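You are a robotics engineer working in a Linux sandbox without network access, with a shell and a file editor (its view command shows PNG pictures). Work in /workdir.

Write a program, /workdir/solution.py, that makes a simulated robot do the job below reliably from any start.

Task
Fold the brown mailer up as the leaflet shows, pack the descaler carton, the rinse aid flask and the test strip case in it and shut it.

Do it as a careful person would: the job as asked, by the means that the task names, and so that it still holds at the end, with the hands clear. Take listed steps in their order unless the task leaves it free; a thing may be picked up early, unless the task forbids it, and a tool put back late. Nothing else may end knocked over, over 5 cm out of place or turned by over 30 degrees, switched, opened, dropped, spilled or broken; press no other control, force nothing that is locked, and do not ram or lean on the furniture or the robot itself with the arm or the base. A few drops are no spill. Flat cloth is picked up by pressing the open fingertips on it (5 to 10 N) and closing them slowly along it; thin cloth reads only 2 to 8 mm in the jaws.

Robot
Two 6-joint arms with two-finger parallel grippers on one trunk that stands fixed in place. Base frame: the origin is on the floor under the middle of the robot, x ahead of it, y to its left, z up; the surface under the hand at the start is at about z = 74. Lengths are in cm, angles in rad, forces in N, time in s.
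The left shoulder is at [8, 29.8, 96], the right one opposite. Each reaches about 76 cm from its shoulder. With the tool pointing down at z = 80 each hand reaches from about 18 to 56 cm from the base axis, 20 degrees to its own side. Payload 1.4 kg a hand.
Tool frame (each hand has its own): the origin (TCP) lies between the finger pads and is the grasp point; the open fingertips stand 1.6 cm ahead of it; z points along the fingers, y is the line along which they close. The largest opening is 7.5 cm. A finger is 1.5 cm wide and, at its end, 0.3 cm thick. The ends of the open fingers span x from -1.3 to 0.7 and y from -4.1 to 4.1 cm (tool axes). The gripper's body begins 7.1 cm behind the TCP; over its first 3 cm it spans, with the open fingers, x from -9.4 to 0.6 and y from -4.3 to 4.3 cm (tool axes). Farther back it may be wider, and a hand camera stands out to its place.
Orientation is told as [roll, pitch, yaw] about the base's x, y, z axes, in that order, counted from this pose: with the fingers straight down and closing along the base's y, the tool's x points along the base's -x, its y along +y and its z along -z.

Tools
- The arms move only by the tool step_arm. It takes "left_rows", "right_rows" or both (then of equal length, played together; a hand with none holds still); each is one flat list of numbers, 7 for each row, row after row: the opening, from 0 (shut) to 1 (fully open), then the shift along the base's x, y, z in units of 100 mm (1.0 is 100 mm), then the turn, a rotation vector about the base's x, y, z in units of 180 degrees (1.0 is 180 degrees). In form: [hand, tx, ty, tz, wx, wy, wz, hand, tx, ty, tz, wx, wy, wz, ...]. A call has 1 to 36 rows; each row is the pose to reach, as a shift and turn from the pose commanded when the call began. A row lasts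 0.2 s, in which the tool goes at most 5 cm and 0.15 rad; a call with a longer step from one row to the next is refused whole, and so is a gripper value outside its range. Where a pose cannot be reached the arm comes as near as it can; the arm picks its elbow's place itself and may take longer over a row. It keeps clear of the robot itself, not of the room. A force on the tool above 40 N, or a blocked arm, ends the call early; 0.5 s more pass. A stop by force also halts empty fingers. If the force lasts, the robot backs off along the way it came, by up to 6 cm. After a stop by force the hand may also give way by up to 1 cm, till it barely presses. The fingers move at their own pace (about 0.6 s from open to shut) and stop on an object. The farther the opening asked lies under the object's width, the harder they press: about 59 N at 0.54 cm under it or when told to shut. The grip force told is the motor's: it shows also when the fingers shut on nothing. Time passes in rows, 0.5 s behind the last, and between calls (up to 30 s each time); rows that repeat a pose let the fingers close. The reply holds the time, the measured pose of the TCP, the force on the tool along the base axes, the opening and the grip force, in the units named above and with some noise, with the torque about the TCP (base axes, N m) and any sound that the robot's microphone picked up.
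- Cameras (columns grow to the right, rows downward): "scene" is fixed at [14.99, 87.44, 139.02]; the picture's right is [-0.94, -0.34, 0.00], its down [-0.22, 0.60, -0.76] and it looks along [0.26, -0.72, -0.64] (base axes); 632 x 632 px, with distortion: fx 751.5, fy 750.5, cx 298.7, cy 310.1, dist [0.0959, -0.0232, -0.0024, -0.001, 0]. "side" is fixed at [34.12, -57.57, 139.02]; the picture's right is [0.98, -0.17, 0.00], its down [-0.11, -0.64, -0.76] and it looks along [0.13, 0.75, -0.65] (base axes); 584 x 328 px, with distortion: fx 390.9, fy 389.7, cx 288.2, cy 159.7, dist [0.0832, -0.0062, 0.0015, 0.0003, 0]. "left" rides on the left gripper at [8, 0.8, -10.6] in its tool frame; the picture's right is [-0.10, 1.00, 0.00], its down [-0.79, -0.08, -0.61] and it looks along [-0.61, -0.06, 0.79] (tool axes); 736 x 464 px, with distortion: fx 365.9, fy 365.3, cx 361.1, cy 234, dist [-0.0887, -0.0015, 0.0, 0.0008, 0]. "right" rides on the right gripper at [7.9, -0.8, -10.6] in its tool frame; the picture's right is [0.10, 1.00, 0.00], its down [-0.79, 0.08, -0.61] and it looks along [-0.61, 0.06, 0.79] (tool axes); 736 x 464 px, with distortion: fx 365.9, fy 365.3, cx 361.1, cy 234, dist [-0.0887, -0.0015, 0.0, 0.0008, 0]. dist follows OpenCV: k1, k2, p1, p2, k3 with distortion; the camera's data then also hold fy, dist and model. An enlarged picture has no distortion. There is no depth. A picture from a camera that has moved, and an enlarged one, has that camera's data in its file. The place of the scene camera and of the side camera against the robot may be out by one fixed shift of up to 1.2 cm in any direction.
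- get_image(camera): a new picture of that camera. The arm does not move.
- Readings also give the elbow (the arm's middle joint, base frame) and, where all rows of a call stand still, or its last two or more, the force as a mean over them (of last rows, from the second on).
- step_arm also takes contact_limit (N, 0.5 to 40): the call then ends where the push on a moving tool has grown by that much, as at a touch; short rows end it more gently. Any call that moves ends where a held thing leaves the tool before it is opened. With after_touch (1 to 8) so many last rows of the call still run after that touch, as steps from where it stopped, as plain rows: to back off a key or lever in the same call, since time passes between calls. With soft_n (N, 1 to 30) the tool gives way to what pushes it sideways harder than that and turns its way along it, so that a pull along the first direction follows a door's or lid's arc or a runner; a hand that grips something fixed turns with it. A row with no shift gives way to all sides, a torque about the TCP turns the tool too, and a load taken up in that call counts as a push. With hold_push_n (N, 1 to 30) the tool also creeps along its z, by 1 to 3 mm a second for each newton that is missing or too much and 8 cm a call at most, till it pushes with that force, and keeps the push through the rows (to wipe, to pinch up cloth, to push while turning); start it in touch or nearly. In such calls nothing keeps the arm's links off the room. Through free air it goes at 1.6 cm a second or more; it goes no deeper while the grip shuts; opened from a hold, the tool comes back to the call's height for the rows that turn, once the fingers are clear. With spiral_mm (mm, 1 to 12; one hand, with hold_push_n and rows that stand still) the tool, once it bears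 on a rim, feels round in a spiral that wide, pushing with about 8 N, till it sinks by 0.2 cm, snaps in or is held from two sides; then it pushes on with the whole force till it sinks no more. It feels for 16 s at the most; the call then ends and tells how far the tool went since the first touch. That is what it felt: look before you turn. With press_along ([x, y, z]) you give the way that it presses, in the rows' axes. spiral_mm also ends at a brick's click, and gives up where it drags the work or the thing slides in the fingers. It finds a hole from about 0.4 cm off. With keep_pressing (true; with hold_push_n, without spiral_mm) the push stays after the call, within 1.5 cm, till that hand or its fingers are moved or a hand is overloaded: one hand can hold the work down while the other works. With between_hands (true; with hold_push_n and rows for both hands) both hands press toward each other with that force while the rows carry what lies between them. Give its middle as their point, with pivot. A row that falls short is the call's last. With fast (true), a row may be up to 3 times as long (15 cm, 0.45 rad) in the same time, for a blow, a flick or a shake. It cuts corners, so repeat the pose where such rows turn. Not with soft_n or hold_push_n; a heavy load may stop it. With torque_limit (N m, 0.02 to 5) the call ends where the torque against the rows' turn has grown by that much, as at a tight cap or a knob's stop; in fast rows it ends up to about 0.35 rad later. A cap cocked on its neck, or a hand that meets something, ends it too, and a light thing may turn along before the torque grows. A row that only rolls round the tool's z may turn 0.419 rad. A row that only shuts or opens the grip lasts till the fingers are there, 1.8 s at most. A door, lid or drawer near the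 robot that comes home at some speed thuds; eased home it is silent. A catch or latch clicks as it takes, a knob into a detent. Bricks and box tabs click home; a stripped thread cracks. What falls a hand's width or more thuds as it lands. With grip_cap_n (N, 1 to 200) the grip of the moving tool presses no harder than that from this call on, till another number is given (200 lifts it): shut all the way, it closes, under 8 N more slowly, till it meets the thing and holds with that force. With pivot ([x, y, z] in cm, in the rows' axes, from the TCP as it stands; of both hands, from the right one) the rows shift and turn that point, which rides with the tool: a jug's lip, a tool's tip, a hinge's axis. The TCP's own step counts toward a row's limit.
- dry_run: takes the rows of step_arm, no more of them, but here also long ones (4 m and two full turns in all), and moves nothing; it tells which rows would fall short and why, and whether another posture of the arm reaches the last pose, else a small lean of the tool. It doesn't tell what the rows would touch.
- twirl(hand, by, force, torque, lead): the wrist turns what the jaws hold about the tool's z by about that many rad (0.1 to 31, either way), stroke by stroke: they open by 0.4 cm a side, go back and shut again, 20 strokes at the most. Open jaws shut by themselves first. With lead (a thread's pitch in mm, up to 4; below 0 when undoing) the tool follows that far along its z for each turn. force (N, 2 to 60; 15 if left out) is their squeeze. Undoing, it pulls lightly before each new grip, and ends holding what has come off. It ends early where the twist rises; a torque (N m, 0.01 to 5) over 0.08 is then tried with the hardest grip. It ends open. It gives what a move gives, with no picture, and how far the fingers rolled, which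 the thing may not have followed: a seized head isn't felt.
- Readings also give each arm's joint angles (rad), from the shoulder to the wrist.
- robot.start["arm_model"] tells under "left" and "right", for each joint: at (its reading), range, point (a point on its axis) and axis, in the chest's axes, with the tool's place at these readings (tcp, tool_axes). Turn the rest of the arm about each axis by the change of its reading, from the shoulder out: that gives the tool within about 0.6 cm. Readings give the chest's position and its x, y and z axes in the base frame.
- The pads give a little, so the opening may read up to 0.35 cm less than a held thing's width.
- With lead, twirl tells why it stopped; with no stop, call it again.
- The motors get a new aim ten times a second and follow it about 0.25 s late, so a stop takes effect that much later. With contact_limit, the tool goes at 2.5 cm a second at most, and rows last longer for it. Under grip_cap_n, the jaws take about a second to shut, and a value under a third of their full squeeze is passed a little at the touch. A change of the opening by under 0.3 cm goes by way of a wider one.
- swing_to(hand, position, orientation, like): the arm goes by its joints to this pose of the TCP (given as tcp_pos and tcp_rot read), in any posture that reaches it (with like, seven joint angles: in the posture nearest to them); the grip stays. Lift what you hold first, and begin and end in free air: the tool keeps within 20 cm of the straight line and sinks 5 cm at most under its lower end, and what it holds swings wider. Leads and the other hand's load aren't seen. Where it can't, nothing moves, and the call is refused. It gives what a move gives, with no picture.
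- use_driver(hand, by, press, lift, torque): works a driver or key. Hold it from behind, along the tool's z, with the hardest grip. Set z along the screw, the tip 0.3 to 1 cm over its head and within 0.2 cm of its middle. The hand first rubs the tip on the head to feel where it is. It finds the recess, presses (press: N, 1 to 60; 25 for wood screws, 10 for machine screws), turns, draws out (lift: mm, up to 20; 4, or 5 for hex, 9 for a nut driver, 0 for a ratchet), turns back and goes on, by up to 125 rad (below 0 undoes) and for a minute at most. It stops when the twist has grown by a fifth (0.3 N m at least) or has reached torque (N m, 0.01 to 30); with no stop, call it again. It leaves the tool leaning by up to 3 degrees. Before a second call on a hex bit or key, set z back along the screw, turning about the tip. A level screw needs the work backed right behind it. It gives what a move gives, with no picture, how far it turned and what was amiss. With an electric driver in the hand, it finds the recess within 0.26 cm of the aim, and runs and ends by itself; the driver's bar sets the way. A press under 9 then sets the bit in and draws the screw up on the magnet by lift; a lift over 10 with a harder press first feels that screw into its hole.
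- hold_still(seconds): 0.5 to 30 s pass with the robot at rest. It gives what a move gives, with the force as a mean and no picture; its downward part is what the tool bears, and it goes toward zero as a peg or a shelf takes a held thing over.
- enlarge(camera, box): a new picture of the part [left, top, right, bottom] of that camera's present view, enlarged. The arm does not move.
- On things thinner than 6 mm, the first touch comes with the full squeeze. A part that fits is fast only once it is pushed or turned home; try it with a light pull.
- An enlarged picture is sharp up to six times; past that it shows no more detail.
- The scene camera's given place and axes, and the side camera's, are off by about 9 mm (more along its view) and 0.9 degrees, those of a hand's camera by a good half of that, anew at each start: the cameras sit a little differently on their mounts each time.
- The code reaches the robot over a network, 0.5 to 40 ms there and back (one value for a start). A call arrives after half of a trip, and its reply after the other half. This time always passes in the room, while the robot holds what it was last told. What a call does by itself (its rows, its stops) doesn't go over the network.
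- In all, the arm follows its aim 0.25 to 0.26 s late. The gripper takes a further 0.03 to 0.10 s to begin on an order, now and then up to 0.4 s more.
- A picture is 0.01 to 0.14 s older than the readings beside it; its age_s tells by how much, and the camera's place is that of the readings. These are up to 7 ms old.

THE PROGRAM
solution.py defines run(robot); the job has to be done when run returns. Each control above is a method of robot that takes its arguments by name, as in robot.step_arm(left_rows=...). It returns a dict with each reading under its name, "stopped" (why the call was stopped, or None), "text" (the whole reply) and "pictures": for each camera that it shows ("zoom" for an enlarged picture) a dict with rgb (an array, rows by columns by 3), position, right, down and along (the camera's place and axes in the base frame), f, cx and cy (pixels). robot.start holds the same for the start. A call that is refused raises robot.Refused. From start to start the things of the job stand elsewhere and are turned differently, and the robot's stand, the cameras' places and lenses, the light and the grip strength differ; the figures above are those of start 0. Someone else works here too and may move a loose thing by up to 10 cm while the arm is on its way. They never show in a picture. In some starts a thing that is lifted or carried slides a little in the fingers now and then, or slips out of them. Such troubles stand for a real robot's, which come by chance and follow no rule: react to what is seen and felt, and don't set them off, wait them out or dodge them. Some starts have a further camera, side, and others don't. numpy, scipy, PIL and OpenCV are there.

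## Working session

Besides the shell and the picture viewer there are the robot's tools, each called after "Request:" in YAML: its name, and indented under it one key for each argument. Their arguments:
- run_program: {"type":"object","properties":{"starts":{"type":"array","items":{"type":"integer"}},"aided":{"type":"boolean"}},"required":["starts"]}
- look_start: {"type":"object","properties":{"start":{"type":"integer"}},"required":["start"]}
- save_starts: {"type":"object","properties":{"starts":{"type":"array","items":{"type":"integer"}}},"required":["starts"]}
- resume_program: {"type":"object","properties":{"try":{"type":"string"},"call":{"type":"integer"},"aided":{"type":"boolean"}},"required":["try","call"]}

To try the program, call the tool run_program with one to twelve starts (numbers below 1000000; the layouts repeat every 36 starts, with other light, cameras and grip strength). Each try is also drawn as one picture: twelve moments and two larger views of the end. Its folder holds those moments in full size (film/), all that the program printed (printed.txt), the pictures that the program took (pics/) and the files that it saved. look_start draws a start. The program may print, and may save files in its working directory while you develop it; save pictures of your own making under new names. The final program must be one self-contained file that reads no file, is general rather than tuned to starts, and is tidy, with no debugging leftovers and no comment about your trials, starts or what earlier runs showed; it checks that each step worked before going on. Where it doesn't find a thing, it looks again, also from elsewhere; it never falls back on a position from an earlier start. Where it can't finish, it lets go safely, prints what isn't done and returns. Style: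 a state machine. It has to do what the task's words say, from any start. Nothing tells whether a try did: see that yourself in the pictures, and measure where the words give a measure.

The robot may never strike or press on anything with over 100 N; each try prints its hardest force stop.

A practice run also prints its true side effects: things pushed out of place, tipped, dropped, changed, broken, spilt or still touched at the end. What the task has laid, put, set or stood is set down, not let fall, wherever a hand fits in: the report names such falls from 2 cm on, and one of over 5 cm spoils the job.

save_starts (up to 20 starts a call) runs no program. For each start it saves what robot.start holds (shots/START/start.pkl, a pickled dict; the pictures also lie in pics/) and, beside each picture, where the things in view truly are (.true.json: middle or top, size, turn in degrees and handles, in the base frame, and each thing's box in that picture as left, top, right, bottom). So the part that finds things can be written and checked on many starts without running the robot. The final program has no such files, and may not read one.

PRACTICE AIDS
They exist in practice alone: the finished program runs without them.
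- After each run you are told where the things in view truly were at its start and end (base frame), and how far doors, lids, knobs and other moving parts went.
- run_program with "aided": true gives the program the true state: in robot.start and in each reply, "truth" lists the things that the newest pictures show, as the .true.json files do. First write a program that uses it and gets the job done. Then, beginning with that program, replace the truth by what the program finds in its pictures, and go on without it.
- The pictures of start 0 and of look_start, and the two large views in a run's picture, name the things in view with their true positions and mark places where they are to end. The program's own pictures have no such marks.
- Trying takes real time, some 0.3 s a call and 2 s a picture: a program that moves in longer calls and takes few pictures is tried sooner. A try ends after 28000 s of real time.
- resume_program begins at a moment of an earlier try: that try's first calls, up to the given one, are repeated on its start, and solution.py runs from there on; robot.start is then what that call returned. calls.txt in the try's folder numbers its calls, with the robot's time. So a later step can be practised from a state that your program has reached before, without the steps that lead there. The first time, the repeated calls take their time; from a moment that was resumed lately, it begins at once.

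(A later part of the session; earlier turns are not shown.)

```bash
cd /workdir; for f in e9 e14 e16 e26 e27 e28 mk tap; do echo "#### $f"; cat dev/$f.py; done; echo '### t9'; cat sim/t9.py; cat sim/go.py; cat sim/run
```

```text
#### e9
def front(s):
    s.park('left')
    h,m=s.wedge('front wall',150,[((x,y),0) for x in (3.5,7) for y in (-1,1)]); w=m['back'][-1]; s.move(h,[drawn(w,6,0.6)]); s.let_go(OTHER[h]); s.park(OTHER[h]); s.look(); s.mark('front'); s.shot()
    grip=clamp(A(4*(1 if h=='right' else -1),-5.39,4.6),-Z,X*(-1 if h=='right' else 1),0)
    s.over(h,drawn(grip,6,0.6)); s.move(h,[drawn(grip,6,0.6),opened(grip,0.6)],free=True); s.move(h,[grip],hold=4); s.mark('gripped',h)
    s.carry(h,grip,(34,0),-90); s.move(h,[opened(grip,0.4)],hold=2); s.move(h,[drawn(grip,6,0.4)]); s.park(h); s.look(); s.mark('placed'); s.shot(); checkpoint(s,'placed')
def wing(s,k,top=168):
    h=HAND[k]; s.pry(h+' lid wing',(h,))
    h,m=s.wedge(h+' lid wing',top,[((-k*x,y),0) for x in (3,6) for y in (15,17.5)],(h,),6); s.move(h,[drawn(m['back'][-1],6,0.6)]); s.let_go(OTHER[h]); s.park(OTHER[h]); s.park(h); s.look(); s.mark('wing'); s.shot()
def crank(s,h,grip,steps):
    C=A(0,12.3,0.15); path=[]
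    for w,l,down in steps:
        Mw=0.317*(0.47*w+5)*D; Ml=0.29*(0.47*(w-l)+5)*D; top=A(0,5.39,0.15)+6.91*way(Y,w)
        p,=turned([grip],C,Rx(l),top-C); f=(Mw+Ml)/0.069*way(Y,w+90)-down*way(Y,w)
        path.append(loaded(p,f,np.cross((top-p[0])/100,f)-Ml*X))
    s.move(h,path,step=1)
def back(s):
    s.hold('left',holder((-5.5,-0.2),Y,25,g=0.2)); grip=clamp(A(8.72,16.3,2.0),-Z,Y,25)
    s.over('right',drawn(grip,7,0.6)); s.move('right',[drawn(grip,7,0.6),opened(grip,0.6)],free=True); s.G.settle('right'); s.move('right',[grip],hold=4); s.mark('gripped','right'); checkpoint(s,'wing')
    for st in ((15,0,0),(30,0,0),(50,0,0),(70,0,2),(90,0,4)):
        crank(s,'right',grip,[st]); s.mark('crank %d'%st[0],'right')
    s.shot(); checkpoint(s,'crank90')
def work(s):
    front(s); wing(s,1); checkpoint(s,'wing1'); back(s)
def run(robot): work(begin(robot))
#### e14
def place(s,c,h='left'):
    k=-SIDE[h]; a=s.ang.get('front wall',84); grip=clamp(A(4*k,-5.39,0.15)+4.5*way(-Y,a),-way(-Y,a),-k*X,0)
    s.over(h,drawn(grip,6,0.6)); s.move(h,[drawn(grip,6,0.6),opened(grip,0.6)],free=True); s.move(h,[grip],hold=4); s.mark('gripped',h)
    s.carry(h,grip,c,-90); s.move(h,[opened(grip,0.4)],hold=2); s.move(h,[drawn(grip,7,0.4)]); s.look('all'); s.mark('placed')
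def wing(s,k,top=168):
    h=HAND[k]; s.pry(h+' lid wing',(h,))
    h,m=s.wedge(h+' lid wing',top,[((-k*x,y),0) for x in (3,6) for y in (15,17.5)],(h,),6); s.move(h,[drawn(m['back'][-1],6,0.6)]); s.let_go(OTHER[h]); s.park(OTHER[h]); s.park(h); s.look('all'); s.mark('wing'); s.shot()
def crank_at(grip,w,l,down,u=1):
    C=A(0,12.3,0.15); Mw=u*0.38*(0.47*w+5)*D; Ml=u*0.35*(0.47*(w-l)+5)*D; top=A(0,5.39,0.15)+6.91*way(Y,w)
    p,=turned([grip],C,Rx(l),top-C); f=(Mw+Ml)/0.069*way(Y,w+90)-down*way(Y,w)
    return loaded(p,f,np.cross((top-p[0])/100*A(0,1,1),f)-Ml*X)
def back(s):
    h='right'; s.hold('left',holder((-6,-0.8),Y,22,g=0.2)); grip=clamp(A(8.72,16.3,2.0),-Z,Y,24)
    s.over(h,drawn(grip,7,0.6)); s.move(h,[drawn(grip,7,0.6),opened(grip,0.6)],free=True); s.G.settle(h); s.move(h,[grip],hold=4); s.mark('gripped',h)
    s.move(h,[crank_at(grip,*st) for st in ((15,0,0),(30,0,0),(50,0,0),(70,0,2),(90,0,4))],step=1); s.mark('crank 90',h)
    s.move(h,[crank_at(grip,*st) for st in ((100,2,6),(110,4,9))],step=1); s.mark('crank 110',h); s.let_go('left'); s.park('left'); s.mark('free',h); checkpoint(s,'crank110')
    for st in ((125,7,8),(138,10,6),(150,14,3),(158,18,2)): s.move(h,[crank_at(grip,*st)],step=1); s.mark('crank %d'%st[0],h)
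    s.shot(); s.wait(10); s.mark('held',h)
    for w in (140,122,106,92): p=crank_at(grip,w,8+10*(w-90)/68,2+4*(w>100),(w-90)/68); s.move(h,[p],step=1); s.mark('ease %d'%w,h)
    s.move(h,[opened(loaded(p,(0,0,0)),0.5)],hold=2); s.move(h,[drawn(p,7,0.5)]); s.park(h); s.look('all'); s.mark('back'); checkpoint(s,'back')
def ears(s,k):
    h=HAND[k]; s.hold(OTHER[h],holder((-k*20.5,0),Y,0,g=0.5) if 0 else holder((-k*20.5,0),-k*X,-10,g=1)); do_ear(s,k,1); s.look(); do_ear(s,k,-1); s.park(h); s.let_go(OTHER[h]); s.park(OTHER[h]); s.look('all'); s.mark('ears'); s.shot()
def work(s):
    if s.sim: s.park('left'); s.park('right')
    else: wing(s,-1); place(s,(37,0)); checkpoint(s,'wings'); back(s)
    s.note(); ears(s,1); checkpoint(s,'ears1'); ears(s,-1); checkpoint(s,'ears')

#### e16
def prop(s,k,N=14):
    """hand k holds its back ear so that the back wall stands upright"""
    h=HAND[k]; H=A(k*9.49,5.39,0.15)
    def w(wall,g):
        up=way(Y,wall); d=way(Y,wall+90); return W(H+3.4*d+4.4*up,-up,-d,g,lean=22)
    a=s.ang['back wall']; first=w(a,0.4)
    s.over(h,raised(first,7),90); s.move(h,[raised(first,7),first],hold=1,free=True); s.G.settle(h); s.move(h,[w(a,0)],hold=3); s.move(h,[w(91,0),loaded(w(92,0),-N*Z)],hold=1); s.mark('propped',h)
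    s.held[h]=dict(leave=[w(90,0),w(88,0.3),w(88,0.3),raised(w(88,0.3),8)])
def notch(k,t,width,push=0,z=3.9,inward=2):
    o=k*X; p,R,g,_=W(A(k*9.97,-0.4,z),-way(o,90-t),Y,width/7.5,jaw=o,lean=22); f=-push*Z-inward*o
    return p,R,g,A(*f,*np.cross((A(k*9.4,-0.4,7)-p)/100,f))
def finish(s,k):
    h=HAND[k]
    s.move(h,[notch(k,40,3.1,0,4.6)],step=1); s.mark('notch',h)
    for F,z in ((8,4.2),(17,4.0),(26,3.9)): s.move(h,[notch(k,40,3.1,F,z)],step=1,hold=1); s.mark('press %d'%F,h)
    s.wait(4); s.mark('held',h)
    s.move(h,[opened(notch(k,38,2.9,26),2.3/7.5)],kw=dict(grip_cap_n=20),hold=1); s.mark('closing',h)
    for t in (28,18,9,0):
        wd=3.3*sn(t)+0.98*cs(t); s.move(h,[opened(notch(k,t,wd,26,inward=1),(wd-0.8)/7.5)],step=1); s.mark('swing %d'%t,h)
    w=notch(k,0,0.98,26,inward=0); s.move(h,[opened(w,0)],kw=dict(grip_cap_n=200),hold=3); s.mark('shut',h); s.shot(at=(5,0,4),rad=14)
    w=notch(k,0,0.98,0,inward=0); s.move(h,[opened(w,0),opened(w,0.35),opened(w,0.35),raised(w,8,0.35)],hold=1); s.mark('left')
def start_roll(s,k):
    h=HAND[k]; m=roll(k); s.over(h,m['over'][0],88); s.move(h,m['over'],hold=1,free=True); s.G.settle(h); s.move(h,m['meet'],step=0.5,hold=1); s.mark('met',h)
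    for part in ('lift','curl','home'): s.move(h,m[part],step=1); s.mark(part,h)
def work(s):
    s.note(); s.let_go('left'); s.look('all'); prop(s,-1); s.look(); start_roll(s,1); checkpoint(s,'home'); finish(s,1); checkpoint(s,'side1')
def run(robot): work(begin(robot))
#### e26
def fork(k,x,z,t,width,f=(0,0,0),g=None):
    """outer fingertip at (x,z), tool tilted outward by t"""
    o=k*X; p,R,gg,_=W(A(k*x,-0.4,z),-way(o,90-t),Y,width/7.5,jaw=o,lean=22); f=A(k*f[0],0,f[2])
    return p,R,gg if g is None else g,A(*f,*np.cross((A(k*9.4,-0.4,7)-p)/100,f))
def lead(k,x,z,t,width,f=(0,0,0)): return fork(k,x+width*cs(t),z-width*sn(t),t,width,f)
def side3(s,k):
    h=HAND[k]; m=roll(k); s.over(h,m['over'][0],88); s.move(h,m['over'],hold=1,free=True); s.G.settle(h); s.move(h,m['meet'],step=0.5,hold=1); s.mark('met',h)
    s.move(h,m['lift'],step=1); fine(s,'lift',h)
    s.move(h,[lead(k,18,6.5,45,3),lead(k,17,6.5,45,3)]); fine(s,'open',h)
    for x,z,f in ((15,7.0,(-2,0,0)),(12,8.5,(-2.5,0,0)),(9.3,8.6,(-3,0,-1)),(8.5,8.3,(-5,0,-4)),(7.9,7.9,(-4,0,-6))): s.move(h,[lead(k,x,z,45,3,f)],step=1); fine(s,'push',h)
    checkpoint(s,'home%d'%k)
    for z,f in ((5,8),(4.2,10),(3.5,14),(3.3,20),(3.2,27)): s.move(h,[fork(k,10,z,45,3,(-2,0,-f))],step=1); fine(s,'down %d'%f,h)
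    s.wait(6); fine(s,'held',h); checkpoint(s,'pressed%d'%k)
    s.move(h,[fork(k,10,3.9,42,3.6,(-1,0,-3))],hold=1); fine(s,'eased',h)
    s.move(h,[fork(k,10,3.6,20,3.6,(-1,0,-2)),fork(k,10,3.0,0,3.2)]); fine(s,'upright',h); checkpoint(s,'upright%d'%k)
    s.move(h,[fork(k,10,2.6,0,2.0,(0,0,-2))]); fine(s,'2.0',h)
    s.move(h,[fork(k,10,2.4,0,1.0,(0,0,-6),0)],hold=2); fine(s,'shut',h)
    s.move(h,[fork(k,10,2.4,0,1.0,g=wd/7.5) for wd in (0.45,0.6,0.7,0.8,0.87,0.94,1.0,1.07,1.15,1.3,1.6)]); fine(s,'ramp',h)
    s.move(h,[fork(k,10.7,2.4,0,2.6),fork(k,10.7,9.5,0,2.6)]); fine(s,'left',h); checkpoint(s,'caught%d'%k)
def work(s):
    k=-1; h='left'
    side3(s,k); s.park(h); s.let_go('right'); s.park('right'); s.look('all'); s.mark('side'); checkpoint(s,'side2')
def run(robot): work(begin(robot))
#### e27
def grip_wall(s,k,N=12):
    h=HAND[k]; w=lambda z,g,f=0:W(A(k*9.48,0,z),-Z,Y,g,-f*Z,lean=22)
    s.over(h,w(10,0.4),88); s.move(h,[w(10,0.4),w(4,0.4)],hold=1,free=True); s.G.settle(h); s.move(h,[w(4,0)],hold=3); s.move(h,[w(4,0,N)],hold=1); s.mark('wall held',h)
    s.held[h]=dict(leave=[w(4,0),w(4,0.4),w(4,0.4),w(11,0.4)])
def finish(s,k):
    h=HAND[k]
    s.move(h,[fork(k,10,3.6,24,3.2,(-1,0,-2))],kw=dict(grip_cap_n=200)); fine(s,'eased',h)
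    s.let_go('right'); grip_wall(s,-k); s.look()
    s.move(h,[fork(k,10.6,2.8,-8,3.2)]); fine(s,'upright',h); checkpoint(s,'upright%d'%k)
    s.move(h,[fork(k,10.6,2.8,-8,1.6,(0,0,-4),0)],hold=2); fine(s,'shut',h)
    s.move(h,[fork(k,10.6,2.6,-8,1.6,(0,0,-7),0)],kw=dict(grip_cap_n=12),hold=2); fine(s,'cap12',h)
    s.move(h,[fork(k,10.7,1.7,-8,1.6,(0,0,-14),0)],step=0.3); fine(s,'slid',h)
    s.move(h,[fork(k,10.7,1.7,-8,1.6,g=wd/7.5) for wd in (0.6,0.8,1.0,1.2,1.4,1.6,1.8,2.0,2.3)],kw=dict(grip_cap_n=200)); fine(s,'ramp',h)
    s.move(h,[fork(k,11,2.4,0,2.8),fork(k,11,9.5,0,2.8)]); fine(s,'left',h); checkpoint(s,'caught%d'%k)
    w=lambda z,f=0:W(A(k*9.3,-0.4,z),-Z,Y,0,-f*Z,lean=22)
    s.move(h,[w(8.8),w(8.2)],hold=2,free=True); s.G.settle(h); s.move(h,[w(7.5,3),w(7.3,17)],step=0.4,hold=2); fine(s,'pressed',h)
    s.move(h,[w(7.3),w(12)],hold=1); fine(s,'left',h)
def work(s):
    k=-1; h='left'
    finish(s,k); s.park(h); s.let_go('right'); s.park('right'); s.look('all'); s.mark('side'); checkpoint(s,'side2')
#### e28
LH=A(0,5.39,7.06)
def lid_point(L,K=0,r=0,u=10.46,out=0.15):
    return LH+u*way(Y,90+L)+r*way(Y,90+L+K)+out*way(Y,L+K)
def bite(s,k,L0,L1,lean0,N=6):
    """turn the lid from L0 to L1 by its wing"""
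    h=HAND[k]; tip=lid_point(L0,u=4.6,out=-2.0)+k*8.4*X; g=clamp(tip,-Z,-Y,-lean0)
    s.over(h,drawn(g,8,0.5),90); s.move(h,[drawn(g,8,0.5),opened(g,0.5)],free=True); s.G.settle(h); s.move(h,[g],hold=4); s.mark('gripped',h)
    def at(L,u=1):
        p,=turned([g],LH,Rx(L-L0)); f=-N*Z; return loaded(p,f,np.cross((LH+k*8.4*X-p[0])/100,f)+u*0.2*X)
    for L in np.linspace(L0,L1,4)[1:]: s.move(h,[at(L)],step=1); s.mark('lid %d'%L,h)
    s.wait(4); Lr=L1-0.42*(L1+86); s.move(h,[at((Lr+L1)/2,0.5),loaded(at(Lr,0),(0,0,0))]); s.move(h,[opened(loaded(at(Lr),(0,0,0)),0.5)],hold=2); s.move(h,[drawn(at(Lr),8,0.5)]); s.look('all'); s.mark('bite')
def corner(s,k,N=20):
    h=HAND[k]
    def w(x,z,f=0,i=0):
        p,R,g,_=W(A(k*x,0,z),-way(k*X,45),Y,1.6/7.5,jaw=k*X,lean=22); F=-f*Z-i*k*X; return p,R,g,A(*F,*np.cross((A(k*9.5,0,7)-p)/100,F))
    s.over(h,w(11,11),87); s.move(h,[w(10.6,9),w(10.3,6.9)],hold=1,free=True); s.G.settle(h); s.move(h,[w(10,6.0,3,1),w(10,5.9,N,2)],step=0.4,hold=1); s.mark('corner',h)
    s.held[h]=dict(leave=[w(10,5.9),w(10.6,7.5),w(14,12)])
def push(k,L,K,r,lean,F=0,tilt=25,x=1,ft=0):
    n=way(Y,L+K); P=lid_point(L,K,r)+k*x*X; return W(P+0.3*n*A(0,1,0),-way(k*X,90-tilt),k*X,0,-F*n+ft*way(Y,90+L+K),lean=0)[:0] or side_lean(P+0.3*n*A(0,1,0),k,tilt,lean,-F*n+ft*way(Y,90+L+K))
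def side_lean(P,k,tilt,lean,f):
    return W(P,Rx(lean)@-way(k*X,90-tilt),k*X,0,f)
def shut(s,k,L0):
    h=HAND[k]; first=push(k,L0-6,0,4,8)
    s.over(h,raised(first,5),90); s.move(h,[raised(first,5),first],hold=1,free=True); s.mark('behind',h)
    for st in ((0,0,4,8,1),(30,0,4,5,1.7),(60,0,4,0,2),(80,0,4,0,2.5),(80,25,4,0,7),(78,50,4,0,7),(70,78,4,0,7,25,1,-1),(60,95,4,0,7,25,1,-1),(50,105,4,0,7),(48,113,4,0,7),(56,112,4,0,7),(63,107,4,0,5)):
        s.move(h,[push(k,*st)],step=1); s.mark('L%d K%d'%st[:2],h)
    w=push(k,63,90,4,0); s.move(h,[w,raised(w,9)]); s.mark('free',h); checkpoint(s,'entered')
    top=lambda L,F=0,up=0:side_lean(lid_point(L,u=8.5,out=0.15+up)+k*X,k,10,5,-F*way(Y,L))
    s.move(h,[top(62,0,3),top(62),top(70,6)],step=1); s.mark('pressing',h); s.let_go(OTHER[h]); s.park(OTHER[h])
    for L,F in ((80,7),(90,8),(90,16)): s.move(h,[top(L,F)],step=1); s.mark('press %d'%L,h)
    s.wait(12); s.mark('held',h); s.move(h,[top(90),top(90,0,6)],step=1); s.park(h); s.look('all'); s.mark('shut'); s.wait(20); s.look('all'); s.mark('later')
def work(s):
    if s.sim: s.park('left'); s.park('right')
    bite(s,1,-86,-22,12); bite(s,1,s.ang['lid'],15,12); s.park('right'); checkpoint(s,'raised')
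    corner(s,-1); checkpoint(s,'corner'); shut(s,1,s.ang['lid'])
def run(robot): work(begin(robot))
#### mk
import sys,glob,base64,pickle
src=''.join(open('/workdir/dev/%s.py'%f).read() for f in sys.argv[1].split()+['tap']); st=''
if len(sys.argv)>2:
    f,=glob.glob('/workdir/runs/%s*/cp_%s.pkl'%(sys.argv[2],sys.argv[3])); b=open(f,'rb').read(); st=base64.b64encode(b).decode(); d=pickle.loads(b)
    print(f.split('/')[-2],'call',d['n'],'t',d['t'],[l for l in open(f.rsplit('/',1)[0]+'/calls.txt') if l.startswith('%d '%d['n'])])
open('/workdir/solution.py','w').write(src+'STATE=%r\n'%st)
#### tap
class Tap:
    """dev: counts calls, saves and restores checkpoints"""
    def __init__(s,robot): s._r=robot; s.n=0; s.start=robot.start; s.Refused=robot.Refused
    def __getattr__(s,k):
        f=getattr(s._r,k)
        def call(**kw): s.n+=1; return f(**kw)
        return call
def checkpoint(s,name):
    if not isinstance(s.robot,Tap): return
    G={k:v for k,v in s.G.__dict__.items() if k not in('robot','r','log','truth')}; J={k:v for k,v in s.__dict__.items() if k not in('robot','G','F')}
    pickle.dump(dict(n=s.robot.n,t=s.G.r['t'],G=G,J=J,F=(s.F.c,s.F.yaw),name=name),open('cp_%s.pkl'%name,'wb'))
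def begin(robot):
    import base64
    s=Job(Tap(robot))
    if STATE:
        d=pickle.loads(base64.b64decode(STATE)); s.G.__dict__.update(d['G']); s.__dict__.update(d['J']); s.robot.n+=d['n']; s.F=Frame(*d['F'])
        print('resumed',d['name'],d['t'],s.G.r['t'])
    else: s.G.off={'left':A(-0.49,-0.5,0.67,-0.31,-0.21,-0.12)*D,'right':A(-0.6,-0.52,0.48,-0.13,-0.97,0.41)*D}
    return s
### t9
from go import *
import time
N=load('p5','f1',sys.argv[1]); N['checkpoint']=lambda *a:0
def built(c=(38,0),yaw=-90,**k):
    S=Sim(c,yaw,{'descaler carton':(c[0],c[1],0)},**k); a={'front wall':(86,84),'back wall':(90,86),'lid':-83,'right lid wing':95,'left lid wing':102}
    for h in HANDS: a.update({h+' front ear':90,h+' back ear':90,h+' outer wall':(90,53),h+' wall top':(90,58),h+' inner wall':(90,65)})
    S.d.body('descaler_carton'); S.d.qpos[S.m.jnt_qposadr[S.m.body('descaler_carton').jntadr[0]]+2]+=0.0032
    S.set_angles(a); S.d.eq_active[[S.m.equality(h+'_latch').id for h in HANDS]]=1; return S
S=built(); t=time.time(); s=N['Job'](S); s.note(); attempt(N['work'],s); print(time.time()-t); S.film('view/s.png',views=((70,12),),cols=6,n=30,W=260,H=220,span=42,at=(0,2,11))
import sys; sys.path.insert(0,'/workdir/sim')
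from robot import *
def load(*files):
    N={}
    for f in ('base',)+files: exec(compile(open('/workdir/dev/%s.py'%f).read(),f,'exec'),N)
    return N
def attempt(f,*a):
    try: f(*a)
    except RuntimeError as e:
        import traceback; print('FAIL',e,[x.lineno for x in traceback.extract_tb(e.__traceback__)])
#!/bin/bash
cd /workdir; PYTHONPATH=/workdir/sim:/workdir/dev:$PYTHONPATH OMP_NUM_THREADS=1 OPENBLAS_NUM_THREADS=1 exec python3 "$@"
```

```bash
cd /workdir; cat sim/model.py; cat sim/robot.py
```

```text
"""own offline model of the cell (design aid only)"""
import numpy as np, mujoco
from scipy.spatial import ConvexHull
from scipy.spatial.transform import Rotation as Ro
D=np.pi/180
T=0.15
def mir(p): return [(-x,y) for x,y in p]
def flip(p): return [(x,-y) for x,y in p]
def sym(p): return p+mir(p)[::-1]
EAR=[(9.49,5.68),(14.2,5.68),(14.62,6.08),(14.62,10.5),(12.1,11.95),(9.49,12.18)]
WING=[(8.72,12.57),(9.9,12.7),(11.0,13.1),(12.9,14.6),(14.7,16.85),(14.72,19.9),(8.72,22.05)]
# name: parent, pivot(x,y), axis(x,y), outline, crease length
PAN={'base':(None,(0,0),None,sym([(9.82,-5.39),(9.82,5.39)]),0),
 'front wall':('base',(0,-5.39),(-1,0),sym([(9.49,-12.3),(9.49,-5.39)]),19),
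 'back wall':('base',(0,5.39),(1,0),sym([(9.49,5.39),(9.49,12.3)]),19),
 'lid':('back wall',(0,12.3),(1,0),sym([(8.72,12.3),(8.72,22.76)]),17.4),
 'tuck flap':('lid',(0,22.76),(1,0),sym([(8.35,22.76),(8.35,26.6),(7.6,28.3),(5.9,29.0)]),16.7)}
for nm,s in (('right',1),('left',-1)):
    f=(lambda p:p) if s>0 else mir
    PAN[nm+' front ear']=('front wall',(s*9.49,0),(0,-s),f(flip(EAR)),6.4)
    PAN[nm+' back ear']=('back wall',(s*9.49,0),(0,-s),f(EAR),6.4)
    PAN[nm+' lid wing']=('lid',(s*8.72,0),(0,-s),f(WING),9.5)
    PAN[nm+' outer wall']=('base',(s*9.82,0),(0,-s),f([(9.82,-5.5),(16.73,-5.5),(16.73,5.5),(9.82,5.5)]),10.8)
    PAN[nm+' wall top']=(nm+' outer wall',(s*16.73,0),(0,-s),f([(16.73,-5.13),(17.41,-5.13),(17.41,5.13),(16.73,5.13)]),10.3)
    PAN[nm+' inner wall']=(nm+' wall top',(s*17.41,0),(0,-s),f([(17.41,-5.13),(24.12,-4.82),(24.12,4.82),(17.41,5.13)]),10.3)
ITEMS={'descaler carton':((8.5,5,1.8),0.05,'.9 .4 .1 1'),'rinse aid flask':((9.1,4.6,2),0.06,'.1 .25 .8 1'),'test strip case':((7.6,4.4,1.6),0.03,'.05 .55 .5 1')}
V=lambda a:' '.join('%.6g'%x for x in np.ravel(a))
C=lambda *a:V(np.array(a,float)/100)
TIP=[(0.6,0,1.6),(-0.6,0,1.6),(0.6,0.3,1.6),(-0.6,0.3,1.6),(-1.75,0,0.3),(-1.75,0.35,0.3),(0.6,0,-1.15),(0.6,0.88,-1.15),(-1,0.88,-1.15),(-3.05,0,-1.15),(-3.05,0.45,-1.15)]
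MID=[(0.6,0,-1.15),(0.6,0.88,-1.15),(-1,0.88,-1.15),(-3.05,0,-1.15),(-3.05,0.45,-1.15),(-4.9,0,-3.2),(-4.9,0.7,-3.2),(0.6,2.85,-5.3),(-2,2.85,-5.3),(0.6,0,-6.8),(0.6,2.6,-6.8),(-5,0,-6.8),(-5,2,-6.8)]
TAIL=[(-4.9,0,-3.2),(-4.9,0.7,-3.2),(-6.35,0,-4.2),(-9.5,0,-5.25),(-9.5,0.8,-5.25),(-9.5,0,-6.8),(-9.5,1,-6.8),(-4.9,0,-6.8),(-4.9,2,-6.8)]
def xml(c,yaw,items,edge=22,mu_f=0.55,mu_c=0.5):
    asset=[]; 
    def panel(n):
        par,pv,ax,out,L=PAN[n]; p0=PAN[par][1] if par else (0,0); k=n.replace(' ','_')
        asset.append('<mesh name="%s" vertex="%s"/>'%(k,C(*[(x-pv[0],y-pv[1],z) for x,y in out for z in (-T,T)])))
        s='<body name="%s" '%k
        if par: s+='pos="%s"><joint name="%s" axis="%d %d 0" range="%d %d" damping="%g" armature="1e-5" stiffness="%g" solreflimit="0.004 1" solimplimit="0.99 0.999 0.001"/>'%(C(pv[0]-p0[0],pv[1]-p0[1],0),k,*ax,-140,172,L*3e-4,L*0.02)
        else: s+='pos="%s" euler="0 0 %g"><freejoint name="base"/>'%(C(c[0],c[1],74.15),yaw)
        s+='<geom name="%s" type="mesh" mesh="%s" density="170" friction="%g" rgba=".76 .6 .4 1"/>'%(k,k,mu_c)
        return s+''.join(panel(m) for m in PAN if PAN[m][0]==n)+'</body>'
    blank=panel('base'); arms=''; act=''; eq=''
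    for i,(nm,P) in enumerate((('tip',TIP),('mid',MID),('tail',TAIL))):
        for s in (1,-1): asset.append('<mesh name="%s%d" vertex="%s"/>'%(nm,s,C(*[(x,s*y,z) for x,y,z in P])))
    for h,sg,ct,ca in (('left',1,2,5),('right',-1,4,3)):
        g='priority="1" solimp="0.97 0.998 0.0004" contype="%d" conaffinity="%d" rgba="%s" friction="%g"'%(ct,ca,'.25 .25 .3 1' if sg>0 else '.32 .25 .25 1',mu_f)
        J=lambda i,ax,fr,kd:'<joint name="%s%d" axis="%s" frictionloss="%g" damping="%g" armature="0.03" solreffriction="0.004 1" solimpfriction="0.999 0.9999 0.001"/>'%(h,i,V(ax),fr,kd)
        I=lambda m:'<inertial pos="0 0 0" mass="%g" diaginertia="%s"/>'%(m,V([m*2e-3]*3))
        fing=''.join('<body name="%s_f%d" gravcomp="1"><joint name="%s_f%d" type="slide" axis="0 %d 0" range="0 0.0375" damping="60" armature="0.5"/>%s%s</body>'%(h,s,h,s,s,I(0.05),''.join('<geom name="%s_%s%d" type="mesh" mesh="%s%d" condim="4" %s/>'%(h,n,s,n,s,g) for n in ('tip','mid','tail'))) for s in (1,-1))
        arms+=f'''<body pos="{C(6,30*sg,96)}" gravcomp="1">{J(0,(0,0,-sg),.35,5)}{I(.5)}
<body pos="{C(2,0,0)}" gravcomp="1">{J(1,(0,1,0),1.8,5)}{I(1)}<geom name="{h}_upper" type="capsule" fromto="{C(0,0,0,0,0,26.4)}" size=".035" {g}/>
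<body pos="{C(0,0,26.4)}" gravcomp="1">{J(2,(0,1,0),1.26,5)}{I(1)}<geom name="{h}_fore" type="capsule" fromto="{C(-6,0,5,-6,0,24.5)}" size=".032" {g}/>
<body pos="{C(-6,0,24.5)}" gravcomp="1">{J(3,(0,1,0),.16,1.5)}{I(.5)}<geom name="{h}_j4" type="cylinder" fromto="{C(0,-3.5,0,0,3.5,0)}" size=".031" {g}/>
<body pos="{C(0,0,7.4)}" euler="0 180 0" gravcomp="1"><geom name="{h}_j5" type="cylinder" fromto="{C(2,0,0,7.5,0,0)}" size=".029" {g}/>{I(.3)}
<body euler="{-sg*90} 0 0" gravcomp="1">{J(4,(sg,0,0),.1,1.5)}{I(.3)}
<body euler="0 180 0" gravcomp="1">{J(5,(0,0,-sg),.1,1.5)}{I(.4)}<geom name="{h}_cyl" type="cylinder" fromto="{C(0,0,-3,0,0,8)}" size=".0295" {g}/>
<body name="{h}_tcp" pos="{C(4.4,0,16.63)}" gravcomp="1">{I(.1)}<geom name="{h}_plate" type="box" pos="{C(-4.4,0,-7.85)}" size="{C(5,4.3,.75)}" {g}/>
<geom name="{h}_cam" type="box" pos="{C(8.7,.8*sg,-11.5)}" euler="0 -37.6 0" size="{C(1.2,1.2,1.2)}" {g}/><geom name="{h}_stalk" type="capsule" fromto="{C(-2,0,-13,7.5,.8*sg,-13)}" size=".009" {g}/>{fing}</body></body></body></body></body></body></body></body>'''
        for i,k in enumerate((80,80,80,10,10,10)): act+='<position name="%s%d" joint="%s%d" kp="%g" forcerange="-28 28"/>'%(h,i,h,i,k)
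        act+='<position name="%s_g" joint="%s_f1" kp="80000" forcerange="-90 118"/>'%(h,h)
        eq+='<joint joint1="%s_f1" joint2="%s_f-1" solref="0.004 1" solimp="0.99 0.999 0.001"/>'%(h,h)
    its=''.join('<body name="%s" pos="%s" euler="0 0 %g"><freejoint/><geom name="%s" type="box" size="%s" mass="%g" friction="0.5" rgba="%s"/></body>'%(n.replace(' ','_'),C(x,y,74+ITEMS[n][0][2]/2),a,n.replace(' ','_'),C(*np.array(ITEMS[n][0])/2),ITEMS[n][1],ITEMS[n][2]) for n,(x,y,a) in items.items())
    ex=''.join('<exclude body1="%s_outer_wall" body2="%s_inner_wall"/>'%(s,s) for s in ('left','right'))
    ex+=''.join('<exclude body1="%s_%s" body2="%s"/>'%(s,a,b) for s in ('left','right') for a,b in (('inner_wall','base'),))
    for s in ('left','right'):
        k=1 if s=='right' else -1
        eq+='<connect name="%s_latch" site1="%s_a" site2="%s_b" active="false" solref="0.01 1"/>'%(s,s,s)
        blank=blank.replace('<geom name="%s_inner_wall"'%s,'<site name="%s_a" pos="%s"/><geom name="%s_inner_wall"'%(s,C(k*6.8,0,0),s)).replace('<geom name="base"','<site name="%s_b" pos="%s"/><geom name="base"'%(s,C(k*9.14,0,0.11)))
    return f'''<mujoco><compiler angle="degree"/><option timestep="0.002" integrator="implicitfast" cone="elliptic" impratio="5"><flag multiccd="enable"/></option>
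<default><geom solref="0.004 1" solimp="0.98 0.995 0.001" conaffinity="7"/></default><asset>{''.join(asset)}</asset>
<worldbody><geom name="look" type="box" contype="0" conaffinity="0" pos="{C(edge+40,0,72)}" size="{C(40,70,2)}" rgba=".45 .46 .48 1"/><geom name="table" type="plane" pos="0 0 .74" size="1 1 1" friction="{mu_c}"/>{arms}{blank}{its}</worldbody>
<contact>{ex}</contact><equality>{eq}</equality><actuator>{act}</actuator></mujoco>'''
import sys,os; sys.path.insert(0,os.path.dirname(__file__))
import numpy as np, mujoco, cv2, pickle, copy
from model import *
import importlib.util
K={}; exec(open('/workdir/dev/base.py').read(),K)
ik,fk,jac,rot,rvec,to_rpy,LO,HI=[K[n] for n in 'ik fk jac rot rvec to_rpy LO HI'.split()]
HANDS=('left','right'); KP=np.array([80,80,80,10,10,10.])
class Refused(Exception): pass
class Sim:
    Refused=Refused
    def __init__(s,c=(40,0),yaw=-90,items={},edge=22,seed=None,err=0,stiff=1,**kw):
        s.m=mujoco.MjModel.from_xml_string(xml(c,yaw,items,edge,**kw)); s.d=mujoco.MjData(s.m); m=s.m; s.items=list(items)
        s.names=[n for n in PAN if n!='base']; s.jid=np.array([m.joint(n.replace(' ','_')).id for n in s.names]); s.ja=m.jnt_qposadr[s.jid]
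        m.jnt_stiffness[s.jid]*=stiff
        s.rest=np.zeros(len(s.jid)); s.ref=s.rest.copy(); s.exc=s.rest+10.6*D; s.Mp=m.jnt_stiffness[s.jid]*0.8
        s.qa={h:np.array([m.joint(h+str(i)).qposadr[0] for i in range(6)]) for h in HANDS}; s.ca={h:m.actuator(h+'0').id for h in HANDS}
        rng=np.random.default_rng(seed); s.off={h:err*rng.normal(size=6)*np.array([.25,.25,.25,.4,.4,2])*D for h in HANDS}
        s.cmd={}; s.g={h:1. for h in HANDS}; s.gnow={h:1. for h in HANDS}; s.qt={}
        for h,p in (('left',(29,27,100)),('right',(29,-27,100))):
            s.cmd[h]=(np.array(p,float),K['DOWN']); q=ik(h,*s.cmd[h]); s.d.qpos[s.qa[h]]=q+s.off[h]; s.qt[h]=q; s.d.ctrl[s.ca[h]:s.ca[h]+7]=[*(q+s.off[h]),0.0375]
            for k in (1,-1): s.d.joint('%s_f%d'%(h,k)).qpos=0.0375
        s.frames=[]; s.hits={}; s.sounds=[]; s.calls=0; s.maxf=0; s.every=0; s.tnext=0
        mujoco.mj_forward(m,s.d); s.start=s.reply(None); s.start['pictures']={}
    def set_angles(s,a):
        for n,v in a.items():
            v,r=v if isinstance(v,tuple) else (v,v); i=s.names.index(n); s.d.qpos[s.ja[i]]=v*D; s.rest[i]=s.ref[i]=r*D; s.exc[i]=max(abs(r)/0.595,10.6)*D
        s.m.qpos_spring[s.ja]=s.rest; mujoco.mj_forward(s.m,s.d); s.start=s.reply(None); s.start['pictures']={}
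    def crease(s,dt):
        q=s.d.qpos[s.ja]; r=s.rest; up=q>r
        neg=np.minimum(s.ref,0); s.exc=np.maximum(s.exc,np.where(up,q-neg,-q)); s.m.jnt_stiffness[s.jid]=s.Mp/(0.47*s.exc+5*D)
        a=neg+0.53*(q-neg-np.where(neg<0,2.5,10)*D); b=np.minimum(neg+0.595*(q-neg),q-7*D)
        rn=np.where(up,np.maximum(r,np.minimum(a,q)),r); rn=np.where(up&(rn<b),rn+(b-rn)*dt/5.5,rn)
        s.ref=np.where((rn>r)&(s.ref>=0),rn,s.ref)
        top=np.maximum(s.ref,0); lo=top-0.53*np.maximum(top-q-np.where(s.ref>10*D,2.5,9)*D,0)
        s.rest=np.where(~up,np.minimum(rn,lo),rn); s.ref=np.where((s.rest<-12*D)&(s.rest<s.ref),s.rest,s.ref); s.m.qpos_spring[s.ja]=s.rest
        for k in HANDS:
            e=s.m.equality(k+'_latch').id
            if not s.d.eq_active[e] and np.linalg.norm(s.d.site(k+'_a').xpos-s.d.site(k+'_b').xpos)<0.002: s.d.eq_active[e]=1; s.sounds.append('click')
    def q(s,h): return s.d.qpos[s.qa[h]]-s.off[h]
    def wrench(s,h):
        tau=s.d.actuator_force[s.ca[h]:s.ca[h]+6]-s.m.dof_damping[s.qa[h]]*s.d.qvel[s.qa[h]]; J=jac(h,s.q(h)); J[:3]/=100
        return -np.linalg.lstsq(J.T,tau,rcond=1e-3)[0]
    def advance(s,T,q1=None):
        n=int(round(T/0.01)); q0=dict(s.qt)
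        for i in range(n):
            for h in HANDS:
                if q1 and h in q1: s.qt[h]=q0[h]+(q1[h]-q0[h])*(i+1)/n
                c=s.d.ctrl[s.ca[h]:s.ca[h]+6]; c+=(s.qt[h]+s.off[h]-c)*0.08
                s.gnow[h]+=np.clip(s.g[h]-s.gnow[h],-1/60,1/60); s.d.ctrl[s.ca[h]+6]=max(0.0004,0.0375*s.gnow[h])
            mujoco.mj_step(s.m,s.d,5); s.crease(0.01)
        s.note()
        if s.every and s.d.time>=s.tnext: s.tnext=s.d.time+s.every; s.snap()
    def note(s):
        f=np.zeros(6)
        for i,c in enumerate(s.d.contact):
            a,b=s.m.geom(c.geom1).name,s.m.geom(c.geom2).name
            ra,rb=[x.split('_')[-1].rstrip('-1') in ('mid','tail','plate','cam','stalk','cyl','j4','j5','fore','upper','tip') for x in (a,b)]
            if not(ra or rb): continue
            if rb and not ra: a,b=b,a
            mujoco.mj_contactForce(s.m,s.d,i,f)
            if f[0]>0.1 and (ra and rb or 'tip' not in a):
                e=s.hits.setdefault((a,b),[s.d.time,s.d.time,0]); e[1]=s.d.time; e[2]=max(e[2],f[0])
    def report(s):
        if s.hits: print('   hits:','; '.join('%s/%s t%.0f-%.0f %.1fN'%(*k,*v) for k,v in s.hits.items()))
        s.hits={}
    def truth(s):
        b=s.d.body('base'); R=b.xmat.reshape(3,3)
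        out=[dict(name='brown mailer',centre=[round(float(x),1) for x in b.xpos*100],yaw=round(float(np.arctan2(R[1,0],R[0,0])/D)),tilt=round(float(np.arccos(min(1,R[2,2]))/D)))]
        out+=[dict(name='brown mailer '+n,now=round(float(s.d.qpos[a]/D),1)) for n,a in zip(s.names,s.ja)]
        for n in s.items:
            b=s.d.body(n.replace(' ','_')); R=b.xmat.reshape(3,3); out.append(dict(name=n,centre=[round(float(x),1) for x in b.xpos*100],yaw=round(float(np.arctan2(R[1,0],R[0,0])/D)),tilt=round(float(np.arccos(min(1,R[2,2]))/D))))
        return out
    def reply(s,stopped,text=''):
        r=dict(t=round(s.d.time,1),stopped=stopped,text=text+''.join('\nsound: '+x for x in s.sounds),truth=s.truth(),pictures={}); s.sounds=[]; r['text']='t:'+r['text']
        for h in HANDS:
            q=s.q(h); p,R=fk(h,q); w=s.wrench(h)
            r.update({h+'_tcp_pos':list(p.round(2)),h+'_tcp_rot':list(to_rpy(R).round(3)),h+'_force':list(w[:3].round(1)),h+'_torque':list(w[3:].round(2)),h+'_joint angles':list(np.insert(q,2,0).round(3)),
              h+'_gripper_width':round(float(200*s.d.joint(h+'_f1').qpos[0]),2),h+'_gripper_force':round(max(0,float(-s.d.actuator_force[s.ca[h]+6]/2)),1)})
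        return r
    def step_arm(s,left_rows=None,right_rows=None,grip_cap_n=None,**kw):
        rows={h:np.reshape(r,(-1,7)) for h,r in (('left',left_rows),('right',right_rows)) if r is not None}; c0=dict(s.cmd); s.calls+=1; stopped=None; text=''
        for h,r in rows.items():
            if len(r)>36: raise Refused('rows')
            d=np.diff(np.vstack([np.zeros(7),r]),axis=0)
            if np.linalg.norm(d[:,1:4],axis=1).max()>0.5: raise Refused('step too long')
            Rs=[np.eye(3)]+[rot(x[4:]*np.pi) for x in r]
            if max(np.linalg.norm(rvec(b@a.T)) for a,b in zip(Rs,Rs[1:]))>0.151: raise Refused('turn too long')
            if grip_cap_n: s.m.actuator_forcerange[s.ca[h]+6]=(-2*min(59,grip_cap_n),118)
        for i in range(len(next(iter(rows.values())))):
            q1={}
            for h,r in rows.items():
                s.cmd[h]=(c0[h][0]+10*r[i,1:4],rot(r[i,4:]*np.pi)@c0[h][1]); s.g[h]=r[i,0]; q=ik(h,*s.cmd[h])
                if q is None or (q<LO-1e-3).any() or (q>HI+1e-3).any(): text='\nrow out of reach'
                else: q1[h]=q
            s.advance(0.2,q1)
            f=max(np.linalg.norm(s.wrench(h)[:3]) for h in rows); s.maxf=max(s.maxf,f)
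            if f>40: stopped='force'; text='\nforce stop'
            if text:
                for h in rows: s.qt[h]=s.q(h); s.cmd[h]=fk(h,s.qt[h])
                break
        s.advance(0.5)
        return s.reply(stopped,text)
    def hold_still(s,seconds):
        for i in range(int(np.ceil(seconds/0.5))): s.advance(0.5)
        return s.reply(None)
    def get_image(s,camera): return dict(truth=s.truth(),pictures={camera:None})
    def snap(s,tag=''): s.frames.append((s.d.geom_xpos.copy(),s.d.geom_xmat.copy(),'%s t%.1f'%(tag,s.d.time),s.d.body('base').xpos.copy(),s.d.body('base').xmat.copy()))
    def save(s): return pickle.dumps({k:v for k,v in s.__dict__.items() if k not in('frames','faces')})
    def load(s,b): s.__dict__.update(pickle.loads(b)); s.frames=[]
    def hulls(s):
        m=s.m; s.faces=[]
        for i in range(m.ngeom):
            t=m.geom_type[i]; z=m.geom_size[i]
            if t==7: a=m.mesh_vertadr[m.geom_dataid[i]]; v=m.mesh_vert[a:a+m.mesh_vertnum[m.geom_dataid[i]]].astype(float)
            elif t==6: v=np.array([[a,b,c] for a in(-1,1) for b in(-1,1) for c in(-1,1)])*z
            else: v=np.array([[z[0]*np.cos(a),z[0]*np.sin(a),c*z[1]] for a in np.arange(10)*np.pi/5 for c in(-1,1)])
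            H=ConvexHull(v); F=[]
            for e in np.unique(H.equations.round(4),axis=0):
                p=v[abs(v@e[:3]+e[3])<1.5e-4]
                if len(p)<3: continue
                c=p.mean(0); u=p[0]-c; w=np.cross(e[:3],u); F.append((p[np.argsort(np.arctan2((p-c)@w,(p-c)@u))],e[:3]))
            s.faces.append(F)
    def draw(s,fr,az,el,span=44,W=400,H=300,at=(0,0,8),yaw=None):
        """orthographic; az=0 looks from the box's front"""
        if not hasattr(s,'faces'): s.hulls()
        X,M,tag,bp,bm=fr; y=np.arctan2(bm[3],bm[0]) if yaw is None else yaw*D; B=rot([0,0,y]); c=np.array([bp[0],bp[1],.74])+B@np.array(at)/100
        R=rot([0,0,y+az*D])@rot([-el*D,0,0]); E=np.c_[R[:,0],-R[:,2],R[:,1]]; k=W/span*100
        im=np.full((H,W,3),235,np.uint8); Z=np.full((H,W),9.,np.float32); U,Vv=np.meshgrid(np.arange(W,dtype=np.float32),np.arange(H,dtype=np.float32))
        for i,F in enumerate(s.faces):
            G=M[i].reshape(3,3)
            if s.m.geom(i).name.endswith(('upper','fore','table')): continue
            for p,n in F:
                n=E.T@G@n
                if n[2]>-0.02: continue
                q=(p@G.T+X[i]-c)@E; uv=q[:,:2]*k+(W/2,H/2); a=np.maximum(np.floor(uv.min(0)).astype(int),0); b=np.minimum(np.ceil(uv.max(0)).astype(int)+1,(W,H))
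                if (b<=a).any(): continue
                mk=np.zeros((b[1]-a[1],b[0]-a[0]),np.uint8); P=((uv-a)*16).round().astype(np.int32); cv2.fillConvexPoly(mk,P,1,8,4); cv2.polylines(mk,[P],True,2,1,8,4)
                sl=np.s_[a[1]:b[1],a[0]:b[0]]; z=np.clip(q[0,2]-(n[0]*(U[sl]-uv[0,0])+n[1]*(Vv[sl]-uv[0,1]))/k/n[2],q[:,2].min(),q[:,2].max())
                ok=(mk>0)&(z<Z[sl]+2e-4); Z[sl][ok]=z[ok]; col=s.m.geom_rgba[i,2::-1]*255*(0.75+0.45*(n@[-.35,-.6,-.7]))
                im[sl][ok]=np.clip(col,0,255); im[sl][ok&(mk==2)]=np.clip(col*0.55,0,255)
        cv2.putText(im,tag,(3,13),0,0.45,(0,0,200),1); return im
    def film(s,out,views=((25,30),),cols=4,n=None,**kw):
        fr=s.frames
        if n and len(fr)>n: fr=[fr[int(round(i))] for i in np.linspace(0,len(fr)-1,n)]
        ims=[s.draw(f,*v,**kw) for f in fr for v in views]; ims+=[ims[0]*0]*(-len(ims)%cols)
        cv2.imwrite(out,np.vstack([np.hstack(ims[i:i+cols]) for i in range(0,len(ims),cols)]))
```

```bash
cd /workdir; ls runs/047*; ls runs/047*/film | head -20; tail -30 runs/047*/printed.txt; ls view | head -50
```

```text
calls.txt
cp_caught-1.pkl
cp_side2.pkl
cp_upright-1.pkl
film
film.png
pics
printed.txt
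solution.py
00_640s.png
01_640s.png
02_640s.png
03_674s.png
04_674s.png
05_674s.png
06_674s.png
07_674s.png
08_674s.png
09_689s.png
10_689s.png
11_689s.png
resumed pressed-1 650.9 650.9
eased     t652 O88.7 T95.3 I46.6 tab x4.82 z1.56 BW 90.8 FW 85.6 e [-0.01  0.71  0.45] F [-1. -2.  2.] g 3.49 0.3
wall held t663 [39.4, -0.7, 74.2] y-84.0 t0 BW=91 FW=86 LBE=89 LFE=89 LIW=48 LOW=89 LWT=96 RFE=90 RIW=90 RLW=92 ROW=90 RWT=91 | e [-0.    0.22  0.11] w [ 0. -0. -0.] F [ 0. -2.  4.] g 0.87 54.8
upright   t665 O90.1 T96.8 I63.5 tab x6.76 z0.33 BW 90.7 FW 85.6 e [-0.28  0.29  0.03] F [-4. -3.  2.] g 3.19 0.8
shut      t666 O90.4 T66.1 I113.8 tab x9.19 z0.27 BW 90.7 FW 85.7 e [-0.76 -0.04 -0.17] F [-5. -2.  7.] g 0.97 51.1
cap12     t667 O90.4 T68.3 I111.7 tab x9.19 z0.25 BW 90.7 FW 85.7 e [-0.7   0.08 -0.05] F [-1. -1. 12.] g 1.08 15.9
  !! 669.1 heard: click, click
slid      t669 O90.4 T81.9 I98.4 tab x9.18 z0.09 BW 90.6 FW 85.6 e [-0.73  0.06  0.27] F [-2. -1. 16.] g 1.14 14.0
ramp      t673 O89.6 T82.6 I96.8 tab x9.07 z0.09 BW 90.6 FW 85.6 e [-0.37 -0.33  0.34] F [-1. -1.  0.] g 2.34 0.0
left      t674 O89.6 T83.2 I96.2 tab x9.07 z0.09 BW 90.6 FW 85.6 e [-0.32 -0.34 -0.17] F [ 1. -0. -1.] g 2.85 0.0
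pressed   t678 O89.6 T83.2 I96.2 tab x9.07 z0.09 BW 90.6 FW 85.6 e [0.36 0.56 0.36] F [-1. -1. 21.] g 0.02 38.7
left      t680 O89.6 T83.2 I96.2 tab x9.07 z0.09 BW 90.6 FW 85.6 e [-0.07 -0.16 -0.45] F [-1.  0. -2.] g 0.02 38.2
side      t689 [39.6, -1.1, 74.1] y-85.0 t0 LBE=90 LFE=90 LIW=96 LLW=102 LOW=90 LWT=83 RFE=90 RIW=90 RLW=92 ROW=90 RWT=90
a.png
b.png
```

View /workdir/runs/047_start20/film.png

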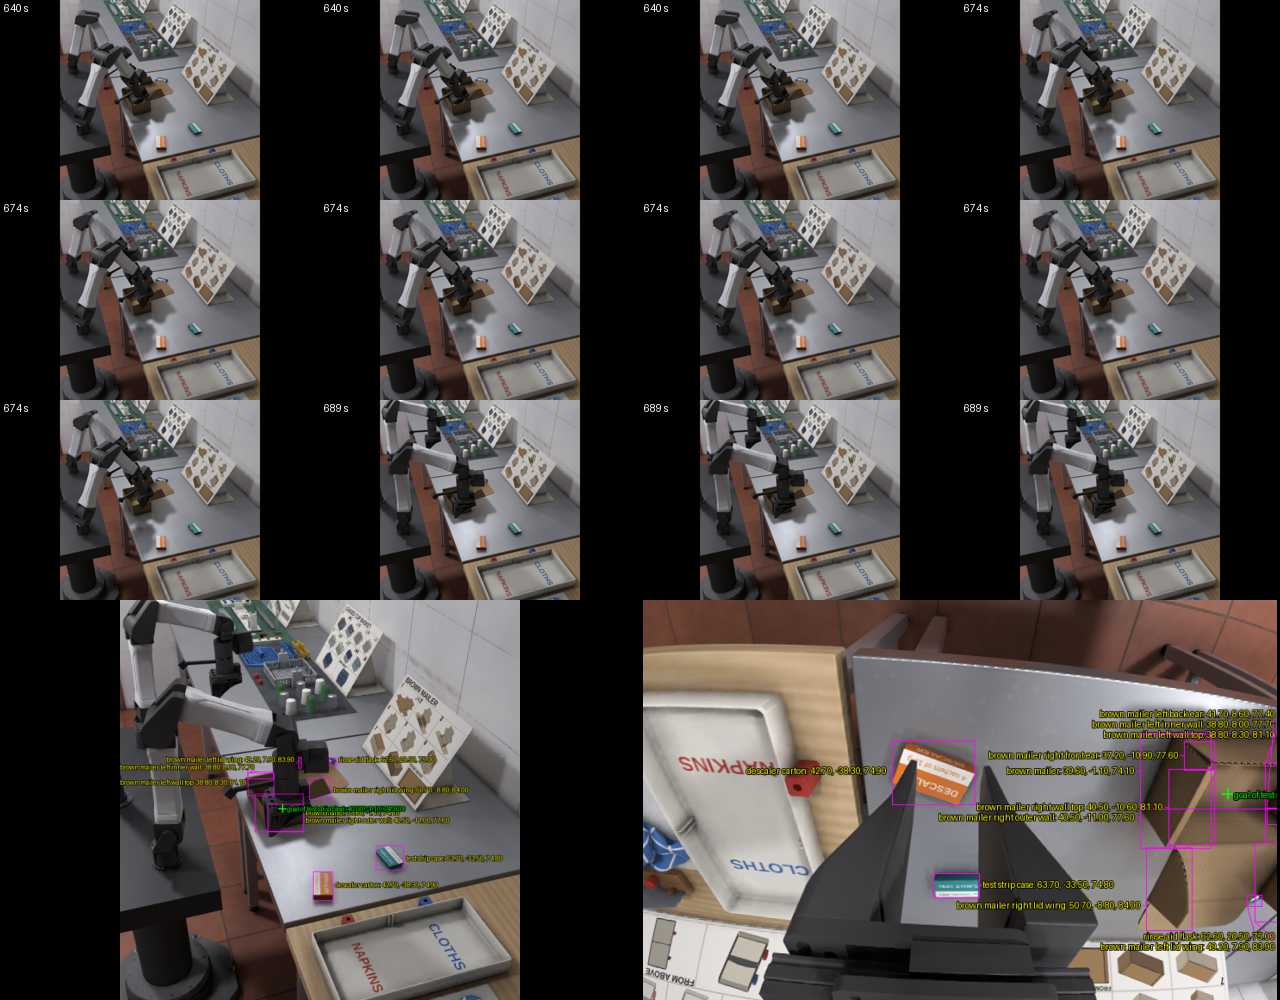

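```bash
cd /workdir; ls runs; ls runs/047*/pics; ls start0/pics; cat dev/mont.py
```

```text
003_start0
004_start7
005_start7
006_start7
007_start25
008_start20
009_start20
010_start20
011_start20
012_start20
013_start20
014_start24
014_start3
015_start20
015_start21
016_start20
017_start20
018_start20
019_start20
020_start20
021_start20
022_start20
023_start20
024_start20
025_start20
026_start20
027_start20
028_start20
029_start20
030_start20
031_start20
032_start20
033_start20
034_start20
035_start20
036_start20
037_start20
038_start20
039_start20
040_start20
041_start20
042_start20
043_start20
044_start20
045_start20
046_start20
047_start20
432_side.json
432_side.png
433_zoom.json
433_zoom.png
000_left.json
000_left.png
000_right.json
000_right.png
000_scene.json
000_scene.png
000_side.json
000_side.png
import cv2,numpy as np,sys
def mont(files,cols,w,out,rot=False,label=True):
    ims=[]
    for f in files:
        im=cv2.imread(f) if isinstance(f,str) else f
        if rot: im=im[::-1,::-1].copy()
        im=cv2.resize(im,(w,int(im.shape[0]*w/im.shape[1])),interpolation=cv2.INTER_AREA if w<im.shape[1] else cv2.INTER_CUBIC)
        if label and isinstance(f,str): cv2.putText(im,f.split('/')[-1][:-4],(4,16),0,0.5,(0,255,255),1)
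        ims.append(im)
    rows=[]
    for r in range(0,len(ims),cols):
        g=ims[r:r+cols]; h=max(i.shape[0] for i in g)
        g=[np.pad(i,((0,h-i.shape[0]),(0,0),(0,0))) for i in g]
        g+=[np.zeros((h,w,3),np.uint8)]*(cols-len(g))
        rows.append(np.hstack(g))
    cv2.imwrite(out,np.vstack(rows))
if __name__=='__main__':
    a=sys.argv[1:]
    rot=a[0]=='-r'
    if rot:a=a[1:]
    mont(a[3:],int(a[0]),int(a[1]),a[2],rot)
```

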